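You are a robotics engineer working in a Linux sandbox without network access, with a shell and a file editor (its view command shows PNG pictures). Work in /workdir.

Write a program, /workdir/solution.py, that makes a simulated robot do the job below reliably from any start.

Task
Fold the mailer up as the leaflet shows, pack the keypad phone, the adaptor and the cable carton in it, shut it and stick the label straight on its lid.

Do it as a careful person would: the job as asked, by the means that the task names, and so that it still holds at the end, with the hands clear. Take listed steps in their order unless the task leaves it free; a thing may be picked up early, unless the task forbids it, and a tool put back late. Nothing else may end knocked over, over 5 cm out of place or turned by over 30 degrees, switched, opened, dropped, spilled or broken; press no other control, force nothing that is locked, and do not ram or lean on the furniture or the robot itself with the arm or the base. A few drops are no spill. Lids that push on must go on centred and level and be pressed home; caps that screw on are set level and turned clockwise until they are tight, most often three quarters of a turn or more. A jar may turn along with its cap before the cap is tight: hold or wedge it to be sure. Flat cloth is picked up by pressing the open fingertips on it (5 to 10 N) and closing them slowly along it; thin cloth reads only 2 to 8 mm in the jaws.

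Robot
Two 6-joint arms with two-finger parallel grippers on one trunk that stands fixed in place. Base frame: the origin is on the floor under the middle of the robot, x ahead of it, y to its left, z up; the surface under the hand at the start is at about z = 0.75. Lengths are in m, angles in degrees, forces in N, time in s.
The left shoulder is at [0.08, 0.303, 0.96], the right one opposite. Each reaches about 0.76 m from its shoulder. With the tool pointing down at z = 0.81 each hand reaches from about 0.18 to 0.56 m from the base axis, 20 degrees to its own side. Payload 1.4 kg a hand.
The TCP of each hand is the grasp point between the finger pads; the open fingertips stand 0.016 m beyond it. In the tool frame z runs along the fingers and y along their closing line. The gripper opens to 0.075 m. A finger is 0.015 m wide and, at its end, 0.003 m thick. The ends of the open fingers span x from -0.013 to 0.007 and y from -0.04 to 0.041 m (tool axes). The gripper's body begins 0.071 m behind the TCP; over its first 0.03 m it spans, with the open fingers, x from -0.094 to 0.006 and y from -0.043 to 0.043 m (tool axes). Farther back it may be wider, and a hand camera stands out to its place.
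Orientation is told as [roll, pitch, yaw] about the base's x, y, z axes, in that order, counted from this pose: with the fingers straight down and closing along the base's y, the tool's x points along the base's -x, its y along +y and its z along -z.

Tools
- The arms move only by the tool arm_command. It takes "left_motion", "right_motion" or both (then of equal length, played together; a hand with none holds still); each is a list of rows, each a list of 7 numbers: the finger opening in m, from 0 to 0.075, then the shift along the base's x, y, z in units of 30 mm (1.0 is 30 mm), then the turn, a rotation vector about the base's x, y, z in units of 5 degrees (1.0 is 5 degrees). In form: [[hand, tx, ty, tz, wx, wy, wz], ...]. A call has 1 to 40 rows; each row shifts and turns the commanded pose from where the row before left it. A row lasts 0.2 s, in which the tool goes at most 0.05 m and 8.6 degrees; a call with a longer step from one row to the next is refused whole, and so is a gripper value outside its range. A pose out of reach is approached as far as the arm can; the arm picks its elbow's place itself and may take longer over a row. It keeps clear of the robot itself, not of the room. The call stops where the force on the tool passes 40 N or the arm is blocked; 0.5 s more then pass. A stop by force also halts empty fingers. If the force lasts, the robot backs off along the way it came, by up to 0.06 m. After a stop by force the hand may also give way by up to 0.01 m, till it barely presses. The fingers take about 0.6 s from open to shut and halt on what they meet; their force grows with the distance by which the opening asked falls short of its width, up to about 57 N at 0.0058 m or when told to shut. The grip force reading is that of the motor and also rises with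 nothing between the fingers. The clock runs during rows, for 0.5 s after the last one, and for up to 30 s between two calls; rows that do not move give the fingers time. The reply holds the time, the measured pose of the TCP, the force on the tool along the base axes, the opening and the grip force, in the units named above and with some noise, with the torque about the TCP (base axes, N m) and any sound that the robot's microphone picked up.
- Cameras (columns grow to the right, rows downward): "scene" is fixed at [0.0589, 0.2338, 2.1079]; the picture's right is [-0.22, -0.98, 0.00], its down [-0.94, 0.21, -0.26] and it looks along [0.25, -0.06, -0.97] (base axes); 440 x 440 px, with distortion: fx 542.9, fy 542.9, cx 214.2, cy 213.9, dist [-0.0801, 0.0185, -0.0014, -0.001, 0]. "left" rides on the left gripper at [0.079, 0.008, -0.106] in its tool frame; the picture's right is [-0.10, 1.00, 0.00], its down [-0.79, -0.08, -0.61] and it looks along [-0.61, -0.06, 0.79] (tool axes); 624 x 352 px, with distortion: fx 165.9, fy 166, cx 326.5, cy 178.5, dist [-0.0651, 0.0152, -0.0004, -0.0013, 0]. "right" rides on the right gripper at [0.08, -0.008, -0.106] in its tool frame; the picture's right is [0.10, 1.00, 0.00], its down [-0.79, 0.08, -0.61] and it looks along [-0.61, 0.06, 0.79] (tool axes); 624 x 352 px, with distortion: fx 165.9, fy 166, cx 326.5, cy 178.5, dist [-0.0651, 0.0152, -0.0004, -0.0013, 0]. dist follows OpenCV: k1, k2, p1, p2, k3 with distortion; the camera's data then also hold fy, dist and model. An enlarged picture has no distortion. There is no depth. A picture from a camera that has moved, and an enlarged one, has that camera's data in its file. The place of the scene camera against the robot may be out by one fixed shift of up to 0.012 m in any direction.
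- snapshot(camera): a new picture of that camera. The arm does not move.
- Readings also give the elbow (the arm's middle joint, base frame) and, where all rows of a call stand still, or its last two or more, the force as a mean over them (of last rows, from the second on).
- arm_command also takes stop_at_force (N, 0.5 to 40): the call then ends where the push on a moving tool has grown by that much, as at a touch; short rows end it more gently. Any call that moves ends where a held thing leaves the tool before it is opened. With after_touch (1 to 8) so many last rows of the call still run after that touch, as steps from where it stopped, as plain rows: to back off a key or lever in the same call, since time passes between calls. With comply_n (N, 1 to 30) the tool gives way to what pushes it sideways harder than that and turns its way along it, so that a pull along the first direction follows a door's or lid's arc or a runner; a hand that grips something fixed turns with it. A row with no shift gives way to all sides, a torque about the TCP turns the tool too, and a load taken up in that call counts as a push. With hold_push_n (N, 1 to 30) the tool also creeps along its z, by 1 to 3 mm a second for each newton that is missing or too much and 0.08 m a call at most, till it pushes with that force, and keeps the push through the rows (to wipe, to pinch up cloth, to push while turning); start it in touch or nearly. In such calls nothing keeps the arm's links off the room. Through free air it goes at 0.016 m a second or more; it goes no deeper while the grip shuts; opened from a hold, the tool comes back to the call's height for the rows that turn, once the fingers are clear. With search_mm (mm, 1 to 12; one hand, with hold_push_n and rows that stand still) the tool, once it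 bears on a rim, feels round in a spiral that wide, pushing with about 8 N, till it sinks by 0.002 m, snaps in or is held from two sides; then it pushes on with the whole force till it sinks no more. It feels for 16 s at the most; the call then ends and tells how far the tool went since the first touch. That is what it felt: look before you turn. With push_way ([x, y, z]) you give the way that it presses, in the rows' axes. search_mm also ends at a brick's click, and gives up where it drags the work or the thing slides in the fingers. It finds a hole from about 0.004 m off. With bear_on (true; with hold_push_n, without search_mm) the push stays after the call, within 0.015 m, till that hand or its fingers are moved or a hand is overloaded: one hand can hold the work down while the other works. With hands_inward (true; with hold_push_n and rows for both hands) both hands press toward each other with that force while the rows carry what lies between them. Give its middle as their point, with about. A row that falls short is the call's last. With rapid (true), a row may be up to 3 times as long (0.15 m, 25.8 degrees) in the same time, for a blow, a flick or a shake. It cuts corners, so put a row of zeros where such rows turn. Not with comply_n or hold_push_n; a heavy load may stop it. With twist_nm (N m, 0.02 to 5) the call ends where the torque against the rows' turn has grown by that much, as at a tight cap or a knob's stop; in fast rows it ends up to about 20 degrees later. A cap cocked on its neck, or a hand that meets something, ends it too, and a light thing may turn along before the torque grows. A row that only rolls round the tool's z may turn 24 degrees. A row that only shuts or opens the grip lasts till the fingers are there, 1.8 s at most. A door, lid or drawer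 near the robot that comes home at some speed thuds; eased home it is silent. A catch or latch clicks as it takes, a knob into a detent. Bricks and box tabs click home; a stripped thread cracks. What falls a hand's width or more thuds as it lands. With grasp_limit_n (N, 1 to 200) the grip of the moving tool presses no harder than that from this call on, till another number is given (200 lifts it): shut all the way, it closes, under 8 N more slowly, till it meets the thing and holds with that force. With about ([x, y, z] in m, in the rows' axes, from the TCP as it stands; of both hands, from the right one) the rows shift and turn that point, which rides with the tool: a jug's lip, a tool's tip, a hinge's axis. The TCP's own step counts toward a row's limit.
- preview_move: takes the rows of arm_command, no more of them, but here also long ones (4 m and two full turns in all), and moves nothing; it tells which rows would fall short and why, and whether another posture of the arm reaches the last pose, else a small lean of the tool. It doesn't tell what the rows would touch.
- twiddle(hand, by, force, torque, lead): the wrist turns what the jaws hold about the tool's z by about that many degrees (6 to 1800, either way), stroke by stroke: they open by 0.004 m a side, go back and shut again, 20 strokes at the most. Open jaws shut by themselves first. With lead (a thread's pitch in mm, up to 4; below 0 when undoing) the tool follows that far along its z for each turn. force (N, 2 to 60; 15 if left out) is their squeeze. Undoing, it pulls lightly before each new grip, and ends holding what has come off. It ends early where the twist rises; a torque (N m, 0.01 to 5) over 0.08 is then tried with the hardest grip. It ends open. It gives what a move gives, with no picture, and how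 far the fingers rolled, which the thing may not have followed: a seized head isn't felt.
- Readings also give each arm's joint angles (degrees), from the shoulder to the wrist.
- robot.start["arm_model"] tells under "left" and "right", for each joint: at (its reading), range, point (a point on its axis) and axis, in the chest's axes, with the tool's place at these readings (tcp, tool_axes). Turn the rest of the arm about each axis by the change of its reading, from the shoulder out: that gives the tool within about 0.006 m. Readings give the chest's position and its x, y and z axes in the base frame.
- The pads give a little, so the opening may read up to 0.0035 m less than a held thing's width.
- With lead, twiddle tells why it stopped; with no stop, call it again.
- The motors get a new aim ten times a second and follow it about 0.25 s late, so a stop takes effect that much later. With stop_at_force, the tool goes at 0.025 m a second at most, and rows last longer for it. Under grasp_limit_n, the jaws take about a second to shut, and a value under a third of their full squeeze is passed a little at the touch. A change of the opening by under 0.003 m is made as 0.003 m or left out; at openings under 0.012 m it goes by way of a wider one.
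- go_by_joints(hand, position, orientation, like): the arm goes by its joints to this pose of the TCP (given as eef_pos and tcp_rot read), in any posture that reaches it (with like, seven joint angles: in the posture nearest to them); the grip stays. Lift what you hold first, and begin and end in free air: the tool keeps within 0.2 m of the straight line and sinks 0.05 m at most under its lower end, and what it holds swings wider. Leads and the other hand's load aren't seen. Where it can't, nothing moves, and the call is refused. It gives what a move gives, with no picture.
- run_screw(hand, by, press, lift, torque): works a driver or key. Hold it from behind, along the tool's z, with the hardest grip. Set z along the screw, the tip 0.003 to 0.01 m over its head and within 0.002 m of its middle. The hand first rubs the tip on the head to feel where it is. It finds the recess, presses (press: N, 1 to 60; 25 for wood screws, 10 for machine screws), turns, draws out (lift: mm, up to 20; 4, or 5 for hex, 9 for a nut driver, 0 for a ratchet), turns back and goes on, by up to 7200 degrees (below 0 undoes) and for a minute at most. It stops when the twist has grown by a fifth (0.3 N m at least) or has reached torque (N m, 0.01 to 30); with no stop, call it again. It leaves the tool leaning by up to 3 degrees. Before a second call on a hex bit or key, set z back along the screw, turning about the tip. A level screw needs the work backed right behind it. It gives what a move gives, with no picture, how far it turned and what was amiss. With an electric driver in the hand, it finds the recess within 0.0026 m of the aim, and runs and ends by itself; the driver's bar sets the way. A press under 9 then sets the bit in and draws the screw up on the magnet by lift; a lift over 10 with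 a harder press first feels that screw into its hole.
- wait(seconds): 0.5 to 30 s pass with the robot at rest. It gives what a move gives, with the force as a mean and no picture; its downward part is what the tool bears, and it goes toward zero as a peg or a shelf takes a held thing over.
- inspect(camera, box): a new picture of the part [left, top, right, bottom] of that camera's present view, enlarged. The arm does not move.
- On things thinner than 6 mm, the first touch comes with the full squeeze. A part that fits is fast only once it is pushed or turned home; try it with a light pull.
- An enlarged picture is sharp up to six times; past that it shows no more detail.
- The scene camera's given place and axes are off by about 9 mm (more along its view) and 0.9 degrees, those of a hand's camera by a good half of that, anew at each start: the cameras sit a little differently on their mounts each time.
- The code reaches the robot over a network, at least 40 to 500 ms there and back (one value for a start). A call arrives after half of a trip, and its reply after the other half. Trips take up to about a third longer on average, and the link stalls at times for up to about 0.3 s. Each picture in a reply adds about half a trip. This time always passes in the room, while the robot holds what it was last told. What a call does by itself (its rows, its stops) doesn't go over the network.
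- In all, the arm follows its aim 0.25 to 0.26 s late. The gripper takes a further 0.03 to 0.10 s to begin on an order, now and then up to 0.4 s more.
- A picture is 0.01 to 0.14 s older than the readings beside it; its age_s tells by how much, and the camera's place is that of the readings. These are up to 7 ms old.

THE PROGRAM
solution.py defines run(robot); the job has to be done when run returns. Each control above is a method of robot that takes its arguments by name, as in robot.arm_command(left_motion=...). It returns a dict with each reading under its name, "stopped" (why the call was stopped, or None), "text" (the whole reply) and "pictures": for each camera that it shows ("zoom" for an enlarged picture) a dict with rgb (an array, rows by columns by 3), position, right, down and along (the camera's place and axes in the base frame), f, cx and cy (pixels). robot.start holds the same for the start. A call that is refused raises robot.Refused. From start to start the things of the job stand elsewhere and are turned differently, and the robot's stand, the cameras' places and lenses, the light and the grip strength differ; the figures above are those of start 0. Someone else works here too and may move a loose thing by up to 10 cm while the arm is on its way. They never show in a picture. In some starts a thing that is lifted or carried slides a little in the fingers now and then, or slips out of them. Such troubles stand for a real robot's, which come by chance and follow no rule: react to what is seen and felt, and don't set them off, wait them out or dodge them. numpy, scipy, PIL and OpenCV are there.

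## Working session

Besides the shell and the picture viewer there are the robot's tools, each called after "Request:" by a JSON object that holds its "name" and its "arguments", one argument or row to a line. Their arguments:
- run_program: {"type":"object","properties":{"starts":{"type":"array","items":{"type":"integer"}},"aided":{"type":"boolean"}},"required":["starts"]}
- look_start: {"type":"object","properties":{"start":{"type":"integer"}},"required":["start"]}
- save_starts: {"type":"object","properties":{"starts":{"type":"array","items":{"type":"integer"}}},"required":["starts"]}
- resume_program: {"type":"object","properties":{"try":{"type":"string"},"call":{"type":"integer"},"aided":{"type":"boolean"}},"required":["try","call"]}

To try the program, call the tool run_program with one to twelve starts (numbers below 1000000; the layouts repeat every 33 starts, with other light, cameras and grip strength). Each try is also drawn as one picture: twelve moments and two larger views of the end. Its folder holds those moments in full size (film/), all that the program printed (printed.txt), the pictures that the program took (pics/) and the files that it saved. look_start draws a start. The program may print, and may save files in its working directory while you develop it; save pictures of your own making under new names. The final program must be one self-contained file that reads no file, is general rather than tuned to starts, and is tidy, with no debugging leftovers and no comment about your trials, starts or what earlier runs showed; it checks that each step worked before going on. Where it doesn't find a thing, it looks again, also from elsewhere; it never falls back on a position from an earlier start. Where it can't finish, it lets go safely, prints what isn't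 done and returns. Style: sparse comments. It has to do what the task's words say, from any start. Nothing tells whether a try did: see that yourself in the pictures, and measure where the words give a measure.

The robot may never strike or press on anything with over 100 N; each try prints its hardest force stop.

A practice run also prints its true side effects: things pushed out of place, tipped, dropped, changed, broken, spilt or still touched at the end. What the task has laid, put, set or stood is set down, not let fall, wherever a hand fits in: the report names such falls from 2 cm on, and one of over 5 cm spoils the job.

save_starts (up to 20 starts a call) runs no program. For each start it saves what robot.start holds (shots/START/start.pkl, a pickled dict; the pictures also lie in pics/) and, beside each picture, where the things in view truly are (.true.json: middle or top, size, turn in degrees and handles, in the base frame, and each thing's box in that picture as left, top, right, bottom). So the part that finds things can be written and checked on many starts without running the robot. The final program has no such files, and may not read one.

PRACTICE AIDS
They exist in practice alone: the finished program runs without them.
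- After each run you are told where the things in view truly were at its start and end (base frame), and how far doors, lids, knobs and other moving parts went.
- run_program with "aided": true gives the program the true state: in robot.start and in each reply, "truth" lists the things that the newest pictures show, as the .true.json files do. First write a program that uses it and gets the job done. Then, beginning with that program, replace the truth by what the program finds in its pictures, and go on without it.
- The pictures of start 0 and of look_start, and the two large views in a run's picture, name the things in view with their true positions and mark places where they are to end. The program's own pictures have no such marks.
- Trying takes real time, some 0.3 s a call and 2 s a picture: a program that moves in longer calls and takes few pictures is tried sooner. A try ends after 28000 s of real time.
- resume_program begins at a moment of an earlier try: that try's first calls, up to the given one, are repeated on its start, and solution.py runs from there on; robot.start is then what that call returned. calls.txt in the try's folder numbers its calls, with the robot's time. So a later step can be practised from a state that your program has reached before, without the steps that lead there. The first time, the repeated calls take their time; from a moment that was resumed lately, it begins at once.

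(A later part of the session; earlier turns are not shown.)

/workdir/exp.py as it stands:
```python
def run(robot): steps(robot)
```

```bash
cd /workdir && wc -l src/*.py && cat build.sh
```

```text
   390 src/a_core.py
   340 src/b_see.py
   125 src/c_eyes.py
   149 src/c_map.py
   200 src/c_room.py
   174 src/d_job.py
   362 src/e_fold.py
    86 src/f_shut.py
   320 src/g_pack.py
   115 src/h_label.py
   237 src/z_run.py
  2498 total
#!/bin/bash
# build.sh final | build.sh [run# ckptname]
cd /workdir
if [ "$1" = final ]; then cat src/*.py > solution.py; python3 -m py_compile solution.py; exit; fi
python3 - "$@" <<'P'
import sys,glob,base64,zlib,pickle
st=''
if len(sys.argv)>2:
    run=sorted(glob.glob("/workdir/runs/"+(sys.argv[1] if "_" in sys.argv[1] else "%03d_*"%int(sys.argv[1]))))[-1]
    raw=open(run+'/ck_%s.pkl'%sys.argv[2],'rb').read(); st=base64.b64encode(zlib.compress(raw)).decode()
    print('resume',run.split('/')[-1],'call',pickle.loads(raw)[0])
src=''.join(open(f).read() for f in sorted(glob.glob('/workdir/src/*.py')))
open('/workdir/solution.py','w').write(src+open('/workdir/dev.py').read()+'\nSTATE=%r\n'%st+open('/workdir/exp.py').read())
P
python3 -m py_compile solution.py
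```

```bash
cd /workdir && cat src/e_fold.py
```

```text
FRONT_CREASE, BACK_CREASE = vec(-0.054, 0, 0.0015), vec(0.054, 0, 0.0015)


def rolled(side):
    return {f"{side} outer": 90, f"{side} top": 81, f"{side} inner": 99, f"{side} front ear": 90, f"{side} back ear": 90}


class Folder(Job):
    def finger(self, p, turn, w=0.0, side=(1, 0, 0), push=(0, 0, 0)):
        """The pose that puts the end of the pad on that side at p."""
        y = np.sign((turn @ DOWN)[:, 1] @ vec(*side)) * w / 2
        return self.pose(p, turn, w, (0, y, TIP), push)

    def hold(self, hand, u, v, turn, force=20, over=0.07):
        """Presses the blank down there, with the hand more upright where the robot's deck is in the way."""
        arm, poses = self.arm[hand], [self.touch((u, v, Mailer.CARD), ry(less) @ turn) for less in (0, 7, 14, 21)]
        on = next((on for on in poses if self.rig.previews(hand, [on.shifted(over * UP), on, on.pushing(-force * UP)])), poses[0])
        self.rig.move(0.04, 7.5, **{hand: on.shifted(over * UP)})
        self.rig.move(0.015, **{hand: [on.shifted(0.006 * UP), on, on.pushing(-0.6 * force * UP)]})
        on = on.shifted(-arm.lag * UP)
        return any(self.rig.move(0.015, **{hand: on.pushing(-share * force * UP)}) for share in (1, 0.75, 0.5))

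    def let_go(self, hand, way=0.09 * UP):
        free = self.arm[hand].aim.eased()
        self.rig.relax(hand)
        self.rig.move(0.025, **{hand: [free, free.shifted(0.1 * way), free.shifted(way)]})

    def release(self, hand, w=0.026):
        free = self.arm[hand].aim.eased()
        self.rig.move(0.01, **{hand: free})
        self.rig.move(0.01, rest=1, **{hand: free.opened(w)})
        self.let_go(hand, -0.09 * free.R[:, 2] + 0.02 * UP)

    def leave(self, *hands):
        """Takes these hands off the mailer and out of the way."""
        for hand in hands:
            if not self.arm[hand].aim.w and self.arm[hand].aim.p[2] < BENCH + 0.075:
                self.release(hand)
        self.park(*hands)

    def squeeze(self, hand):
        return self.rig.reply[hand + "_grasp_force"]

    def pinches(self, hand):
        return not self.arm[hand].aim.w and 0.001 < self.arm[hand].reading.w < 0.012

    def pry_front(self, u):
        """With one finger on the floor and one at the edge, cracks the front crease; says whether the edge came along."""
        def span(angle=0, w=OPEN, far=0, near=0, z=0):
            gap = min(OPEN, w + 0.003)
            pose = self.finger((u, 0.06, Mailer.CARD + z), lean("left", 2.5 - angle, 0, 90), gap, push=(far / 8, 0, -far))
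            return pose.pushing(-near * UP, (0, -gap / 2, TIP)).opened(w)

        move, held = self.rig.move, False
        move(0.04, 7.5, left=span(z=0.04))
        self.rig.follow("left", [span(z=0.008)], 0.015, 0)
        move(0.004, left=[span(), span(far=2, near=1), span(far=6, near=2), span(far=15, near=4)])
        for w in OPEN - 0.0032 * np.arange(1, 6):
            move(1, rest=1, left=span(0, w, 17, 4))
            if self.squeeze("left") > 10.5:
                break
        for angles in ((8, 16, 22), (28, 34)):
            move(1, 8.4, left=[span(angle, w, 19, -4) for angle in angles])
            if self.squeeze("left") < 1.5:
                break
            held = True
        self.rig.relax("left")
        move(0.01, left=[span(angles[-1], w), span(angles[-1], w, z=0.006), span(25, z=0.02), span(10, z=0.07)])
        return held

    def on_front(self, hand, angle, w=0.0, reach=0.036, floor=0, v=0.055, roll=18):
        """Fingers astride the front wall, which stands at this angle on a floor raised about the back crease.

        A wide opening is taken up by the far finger, which keeps the hand off the robot's deck.
        """
        flat = self.pose(FRONT_CREASE + (-reach, SIDE[hand] * v, max(0.0, w / 2 - 0.015)), lean(hand, 90, roll, 90), w)
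        return self.frame.swung(self.frame.swung(flat, FRONT_CREASE, ry(angle)), BACK_CREASE, ry(floor))

    def under_front(self, u, z):
        return self.finger((u, -0.055, z), lean("right", 34, 18, 90, 8), 0.07, (-1, 0, 0))

    def scoop_front(self):
        """With the back wall held down, slips a finger under the front wall; says whether it could pinch it."""
        move, follow = self.rig.move, self.rig.follow
        self.hold("left", 0.088, 0.07, lean("left", -3, 42, 90))
        move(0.04, 7.5, right=self.under_front(-0.128, 0.05))
        follow("right", [self.under_front(-0.128, 0.012)], most=0)
        z = 0.0065
        for u in (-0.126, -0.116, -0.105):
            move(0.005, right=self.under_front(u, z))
            if self.arm["right"].force[2] > 7:
                z += 0.002
                move(right=self.under_front(u, z))
        follow("right", [self.on_front("right", 48, 0.06, 0.047), self.on_front("right", 54, 0.028)], 0.006, 2)
        move(0.008, rest=3, right=self.on_front("right", 54))
        self.rig.relax("right")
        if self.pinches("right"):
            self.mailer.folds["front"] = 50
            return True
        self.release("right")
        self.let_go("left")
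        return False

    def crack_back(self):
        """Lifts the floor by the front wall to crack the back crease, then folds the front wall up."""
        move = self.rig.move
        self.rig.follow("right", [self.on_front("right", 54 - 0.68 * f, floor=f) for f in (12, 25, 40, 55, 70)], within=0.004)
        self.rig.relax("right")
        move(0.012, right=[self.on_front("right", 54 - 0.68 * f, floor=f) for f in (55, 40, 25)])
        self.let_go("left", vec(0, 0.06, 0.09))
        # drawn back, so that the lid rises clear of whatever its end touches
        drawn = [self.on_front("right", a, floor=f).shifted(-0.014 * self.frame.R[:, 0]) for a, f in ((37, 25), (47, 12))]
        move(0.01, right=drawn + [self.on_front("right", a) for a in (54, 70, 88, 108)])
        move(0.01, right=[self.on_front("right", a) for a in (85, 68, 54)])
        self.mailer.folds["back"] = 23
        self.track("back")

    def on_lid(self, angle, w=0.03, v=0.072, behind=0.0015, reach=0.122):
        """Fingers astride the left wing, or shut, with the end of the lower one behind the lid."""
        along, back = vec(cos(angle), 0, sin(angle)), vec(sin(angle), 0, -cos(angle))
        roll = np.interp(angle, (25, 50, 100, 150), (60, 72, 72, 45))
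        axis = lean("left", 0, roll, 0, np.interp(angle, (40, 80), (10 + 150 * max(0, self.frame.o[1]), 6)))[:, 2]
        y = unit(cross(axis, ry(max(0, angle - 90)) @ along if w else ry(min(0, angle - 75)) @ back))
        turn = np.column_stack([cross(y, axis), y, axis])
        p = BACK_CREASE + (0, v, 0) + reach * along + behind * back
        return self.finger(p, turn, w, back) if w else self.pose(p, turn, 0, (0.006, 0, TIP))

    def tilt_back(self):
        """With the floor held down, folds the back wall up by the lid till it stays at half height."""
        move, follow, pinched = self.rig.move, self.rig.follow, self.pinches("right")
        hold_floor = functools.partial(self.hold, "right", -0.03, -0.06, lean("right", 24, 33, 90), 14, 0.11)
        if not pinched:
            hold_floor()
            self.track("back")
        low = np.clip(self.mailer.folds["back"] - 3, 8, 24)
        behind = min(0.024, 0.122 * sin(low) - 0.007)
        outside = self.on_lid(low, 0.05, 0.148, min(0.012, behind))
        move(0.04, 7.5, left=outside.shifted(0.07 * UP))
        move(0.012, left=[outside, self.on_lid(low, 0.05, 0.115, behind), self.on_lid(low + 7, 0.045, 0.09, 0.025)])
        if pinched:
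            move(0.008, right=[self.on_front("right", 54, 0.03), self.on_front("right", 57, 0.07, 0.045)])
            away = self.on_front("right", 57, 0.07, 0.074)
            move(0.03, right=[away, away.shifted(0.06 * UP)])
            hold_floor()
        move(0.012, left=self.on_lid(32, 0.045, 0.075, 0.015))
        follow("left", [self.on_lid(a, 0.045) for a in (46, 62, 78, 95, 112)], 0.015, within=0.008)
        self.rig.relax("left")
        move(0.02, left=[self.on_lid(a, 0.045) for a in (95, 78, 62, 48)] + [self.on_lid(46, 0.045, 0.15, 0.008)])
        self.let_go("right", 0.11 * UP)
        self.mailer.folds["back"] = 49

    def raise_back(self):
        """With the side held down, folds the back wall far over, so that it springs back to upright."""
        move, follow, start = self.rig.move, self.rig.follow, self.mailer.folds["back"] - 5
        move(0.04, 7.5, left=self.on_lid(start, 0, 0.155, 0.008))
        self.hold("right", -0.015, -0.19, lean("right", 22, 8, 0), 19, 0.11)
        move(0.015, left=[self.on_lid(start, 0, 0.1, 0.022), self.on_lid(start + 16, 0, 0.072, 0.012)])
        sweep = ((78, 0.072, 0.122, 0), (96, 0.06, 0.122, 0), (114, 0.045, 0.122, 1), (130, 0.03, 0.115, 2), (142, 0.03, 0.098, 4),
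                 (150, 0.03, 0.088, 7), (153, 0.03, 0.084, 13))
        follow("left", [self.on_lid(a, 0, v, reach=r).pushing(-f * UP) for a, v, r, f in sweep], 0.015, 4, 0.03)
        self.rig.relax("left")
        u, _, z = self.frame.into(self.arm["left"].aim.point()) - BACK_CREASE
        back = ((148, 0.03, 0.085), (135, 0.04, 0.09), (120, 0.05, 0.1), (100, 0.06, 0.11), (80, 0.07, 0.12))
        move(0.02, left=[self.on_lid(a, 0, v, reach=r) for a, v, r in back if a < max(90, np.degrees(np.arctan2(z, u)) + 5)])
        self.let_go("left", self.frame.R @ vec(0, 0.09, 0.02))
        self.let_go("right", 0.12 * UP)
        self.mailer.folds["back"] = 80

    def grip(self, hand, angle, w=0.0, reach=0.034):
        return self.on_front(hand, angle, w, reach, v=0.04, roll=32)

    def take_front(self, hand):
        """Pinches the front wall, from higher up where the robot's deck is in the way, and stands it up."""
        self.see_front()
        angle, move = self.mailer.folds["front"], self.rig.move
        edge = FRONT_CREASE + ry(angle) @ (-0.062, 0, 0)
        for steeper in range(0, 21, 5):
            way = [self.frame.swung(self.grip(hand, angle, w, reach), edge, ry(steeper)) for w, reach in ((OPEN, 0.072), (0.06, 0.046))]
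            way += [self.grip(hand, angle + steeper + 4, 0.03), self.grip(hand, angle + steeper + 6)]
            if self.arm[hand].reaches(*way):
                break
        if not move(0.04, 7.5, **{hand: way[0].shifted(0.05 * UP)}):
            return
        self.rig.follow(hand, way[:1], 0.02, 0)
        move(0.01, **{hand: way[1:3]})
        move(0.008, rest=3, **{hand: way[3]})
        if self.pinches(hand):
            self.stand_front(hand, 84)

    def stand_front(self, hand, angle, force=12):
        self.rig.move(0.01, **{hand: self.grip(hand, angle).pushing(-force * UP)})
        self.mailer.folds["front"] = angle

    def on_panel(self, name, folds, flat, turn, push=0.0):
        """The shut fingers at a point given on the flat blank, carried along with this panel by these folds."""
        R, t = Mailer(self.frame, self.mailer.folds | folds).placements()[name]
        return self.pose(self.frame.into(R @ vec(*flat) + t), turn, 0).pushing(push * R[:, 2])

    def fold_ear(self, hand, wall, loose=False):
        name, s = f"{hand} {wall} ear", 1 if wall == "back" else -1

        def at(fold, out=None, behind=0.004, push=0.0):
            out = out or np.interp(fold, (10, 50, 100, 140), (0.041, 0.035, 0.035, 0.04))
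            turn = lean(hand, np.interp(fold, (45, 110), (46, 33)), 22, 90) if wall == "back" else lean(hand, 12, 25, -55)
            give = np.interp(fold, (95, 170), (0, 20 * loose))
            return self.on_panel(name, {name: fold, wall: self.mailer.folds[wall] - give}, (s * 0.088, SIDE[hand] * (0.0922 + out), -behind), turn, push)

        first = at(-5, 0.07, 0.018)
        self.rig.move(0.04, 7.5, **{hand: first.shifted(self.frame.R @ vec(-0.02, SIDE[hand] * 0.03, 0.09))})
        self.rig.move(0.015, **{hand: [first, at(-5, 0.043, 0.017)]})
        self.rig.follow(hand, [at(a, push=1.2) for a in (25, 50, 75, 100, 125, 148, 172 if wall == "back" else 166)], most=1.8, within=0.008)
        self.rig.relax(hand)
        self.rig.move(0.015, **{hand: [at(a) for a in (145, 120, 95, 70)] + [at(65, 0.07, 0.01)]})
        self.rig.move(0.04, **{hand: self.arm[hand].aim.shifted(self.frame.R @ vec(-0.01, SIDE[hand] * 0.02, 0.08))})
        self.mailer.folds[name] = 86

    def stand_back(self):
        move, rest = self.rig.move, self.mailer.folds["back"] - 6
        outside = self.on_lid(rest, 0, 0.16, 0.01)
        move(0.04, 7.5, left=outside.shifted(0.04 * UP))
        move(0.02, left=[outside, self.on_lid(rest, 0, 0.09, 0.02)] + [self.on_lid(a, 0, 0.072) for a in (rest + 12, 85, 96)])
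        move(0.02, left=[self.on_lid(78, 0, 0.072, 0.01), self.on_lid(76, 0, 0.165, 0.01)])
        self.mailer.folds["back"] = 82

    def on_side(self, hand, outer, over=0, w=0.0, roll=0, reach=0.04, behind=0.004):
        """The leading fingertip on the inner wall, which is rolled so far over the outer wall."""
        folds = {f"{hand} outer": outer, f"{hand} top": over / 2, f"{hand} inner": over / 2}
        R, t = Mailer(self.frame, folds).placements()[f"{hand} inner"]
        p = self.frame.into(R @ vec(0, SIDE[hand] * (0.1656 + reach), -behind) + t)
        return self.finger(p, lean(hand, 32, roll), w, (0, -SIDE[hand], 0))

    def raise_side(self, hand):
        """Tips the mailer to get under the side, and sweeps it upright; says whether it went up freely."""
        move, holder, s = self.rig.move, OTHER[hand], SIDE[hand]
        level = self.arm[holder].aim.eased()
        tipped = self.frame.swung(level, (0, -s * 0.11, 0), rx(s * 10))
        outside = self.on_side(hand, 14, roll=45, reach=0.085)
        move(0.04, 7.5, **{hand: outside.shifted(0.07 * UP)})
        move(0.01, **{holder: [level, tipped]})
        move(0.015, **{hand: [outside, self.on_side(hand, 16, roll=48, reach=0.048), self.on_side(hand, 26, roll=55, reach=0.044)]})
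        move(0.01, **{holder: [level, level.pushing(-12 * UP)]})
        sweep = [self.on_side(hand, a, roll=r) for a, r in ((42, 55), (58, 50), (74, 40), (90, 25))]
        if self.rig.follow(hand, sweep, within=0.005):
            return True
        self.rig.relax(hand)
        move(0.02, **{hand: [*sweep[1::-1], self.on_side(hand, 30, roll=50, reach=0.09), outside.shifted(0.09 * UP)]})
        return False

    def on_wall(self, hand, w=0.0, z=0.015, v=0.0923, push=(0, 0, 0)):
        return self.pose((0.004, SIDE[hand] * v, z), lean(hand, 32), w, push=vec(*push) * (1, SIDE[hand], 1))

    def roll_side(self, hand):
        """Rolls the inner wall over the ears and pushes its tabs home; says whether it had the side in hand."""
        move = self.rig.move
        path = [self.on_side(hand, 92, a, w, roll) for a, w, roll in
                ((22, 0, 15), (45, 0.02, 8), (68, 0.048, 4), (90, 0.068, 0), (112, 0.068, 0), (135, 0.064, 0))]
        for _ in range(3):
            self.rig.follow(hand, path, most=8, within=0.005)
            if self.arm[hand].force[2] < 12:
                break
            self.rig.relax(hand)
            path = [pose.shifted(SIDE[hand] * 0.005 * self.frame.R[:, 1]) for pose in path[-4:]]
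        move(0.008, **{hand: [self.on_wall(hand, 0.058, 0.03, 0.088, (0, 2, -1)), self.on_wall(hand, 0.056, 0.018, push=(0, 2, -1))]})
        self.rig.relax(hand)
        self.rig.clicks = 0
        for attempt in range(4):
            if attempt:
                move(0.01, rest=1, **{hand: [self.on_wall(hand, z=0.016), self.on_wall(hand, 0.04, 0.018)]})
            move(1, rest=3, **{hand: self.on_wall(hand, z=0.018, push=-3 * UP)})
            if self.arm[hand].reading.w < 0.005:
                return False
            move(1, rest=4, options={"grasp_limit_n": 8}, **{hand: self.on_wall(hand, z=0.018, push=-6 * UP)})
            move(0.005, rest=4, **{hand: self.on_wall(hand, z=0.014, push=-17 * UP)})
            move(0.005, rest=2, options={"grasp_limit_n": 200}, **{hand: self.on_wall(hand, z=0.012, push=-12 * UP)})
            move(rest=1, **{hand: self.arm[hand].aim})
            if self.rig.clicks:
                break
        else:
            raise Trouble(f"the tabs of the {hand} wall did not click home")
        self.mailer.folds |= rolled(hand)
        return True

    def track_walls(self):
        self.track(*(() if self.mailer.folds["left outer"] else ("back",)))

    def carry(self, hand, frame):
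        """Moves the mailer, held by this hand, to another place; says whether it is still in hand."""
        here, old = self.arm[hand].aim.eased(), self.frame
        if not old.near(frame, 0.008, 3):
            there = Pose(frame.out(old.into(here.p)), frame.R @ old.R.T @ here.R, here.w)
            self.rig.move(0.015, **{hand: [here, here.shifted(0.008 * UP), there.shifted(0.008 * UP)]})
            self.rig.follow(hand, [there.shifted(0.006 * UP)], most=1)
            self.rig.relax(hand)
            self.rig.move(0.015, **{hand: [there, there.pushing(-12 * UP)]})
            self.mailer.frame = frame
        self.track_walls()
        return self.pinches(hand) and self.frame.near(frame, 0.025, 8)

    def secure(self, hand, stage, take):
        """Has this hand alone hold the mailer, by that grip, at the place that is planned for this stage."""
        for _ in range(5):
            if not self.pinches(hand):
                take(hand)
            if self.pinches(hand):
                self.leave(OTHER[hand])
                if self.carry(hand, Frame(*self.plan[stage])):
                    return
            self.leave(hand)
            self.track_walls()
        raise Trouble("the mailer could not be taken in hand")

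    def on_ears(self, hand, u=0.0065, z=0.012, w=0.0, push=(0, 0, 0)):
        return self.pose((u + self.ear_shift[hand], SIDE[hand] * 0.0922, z), lean(hand, 32), w, push=push)

    def straddle_ears(self, hand, u, z):
        self.rig.move(0.04, 7.5, **{hand: self.on_ears(hand, -0.02, 0.1, 0.036)})
        self.rig.follow(hand, [self.on_ears(hand, 0.0, 0.072, 0.036)], 0.02, 0)
        self.rig.follow(hand, [self.on_ears(hand, u, z, 0.036)], 0.012, 0, 0.0025)

    def clamp_ears(self, hand):
        """Takes both ears of one side in one light pinch, slides it down till the walls stand, and grips."""
        def slid(mm, push):
            return self.on_ears(hand, 0.012 - 0.001 * mm, 0.022 - 0.0013 * mm, push=push)

        move, slide = self.rig.move, 0.0
        self.straddle_ears(hand, 0.012, 0.022)
        for limit in (6, 7.5, 5):
            move(1, rest=6, options={"grasp_limit_n": limit}, **{hand: slid(0, (0, 0, 0))})
            if self.squeeze(hand) < 18:
                break
        for _ in range(7):
            seen = self.mailer.folds["back"] = self.measure(("back",), 0.02)[1].folds["back"]
            if seen > 84.6 or slide > 13:
                break
            slide += np.clip(0.6 * (86 - seen), 1, 3.5)
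            move(0.0015, **{hand: slid(slide, (-1, 0, -2))})
        for limit in (200, 45, 200):
            move(0.003, rest=3, options={"grasp_limit_n": limit}, **{hand: self.arm[hand].aim})
            if self.squeeze(hand) > 35 and limit == 200:
                break
        move(0.003, **{hand: slid(slide, -min(12, 0.35 * self.squeeze(hand)) * UP)})

    def front_stands(self, hand):
        """Whether the last picture shows the front wall still held up by the ears in this hand."""
        stands = self.see_front()
        if not stands:
            self.ear_shift[hand] = max(-0.005, self.ear_shift[hand] - 0.003)
        return stands

    def walls_stand(self, hand, within):
        if not self.front_stands(hand):
            return False
        if self.mailer.folds["back"] < 80:
            self.ear_shift[hand] = min(0.005, self.ear_shift[hand] + 0.003)
        return abs(self.mailer.folds["back"] - 86) < within

    def take_ears(self, hand):
        self.straddle_ears(hand, 0.0065, 0.012)
        self.rig.move(0.01, rest=3, **{hand: self.on_ears(hand)})
        self.rig.move(0.01, **{hand: self.on_ears(hand, push=-12 * UP)})
```

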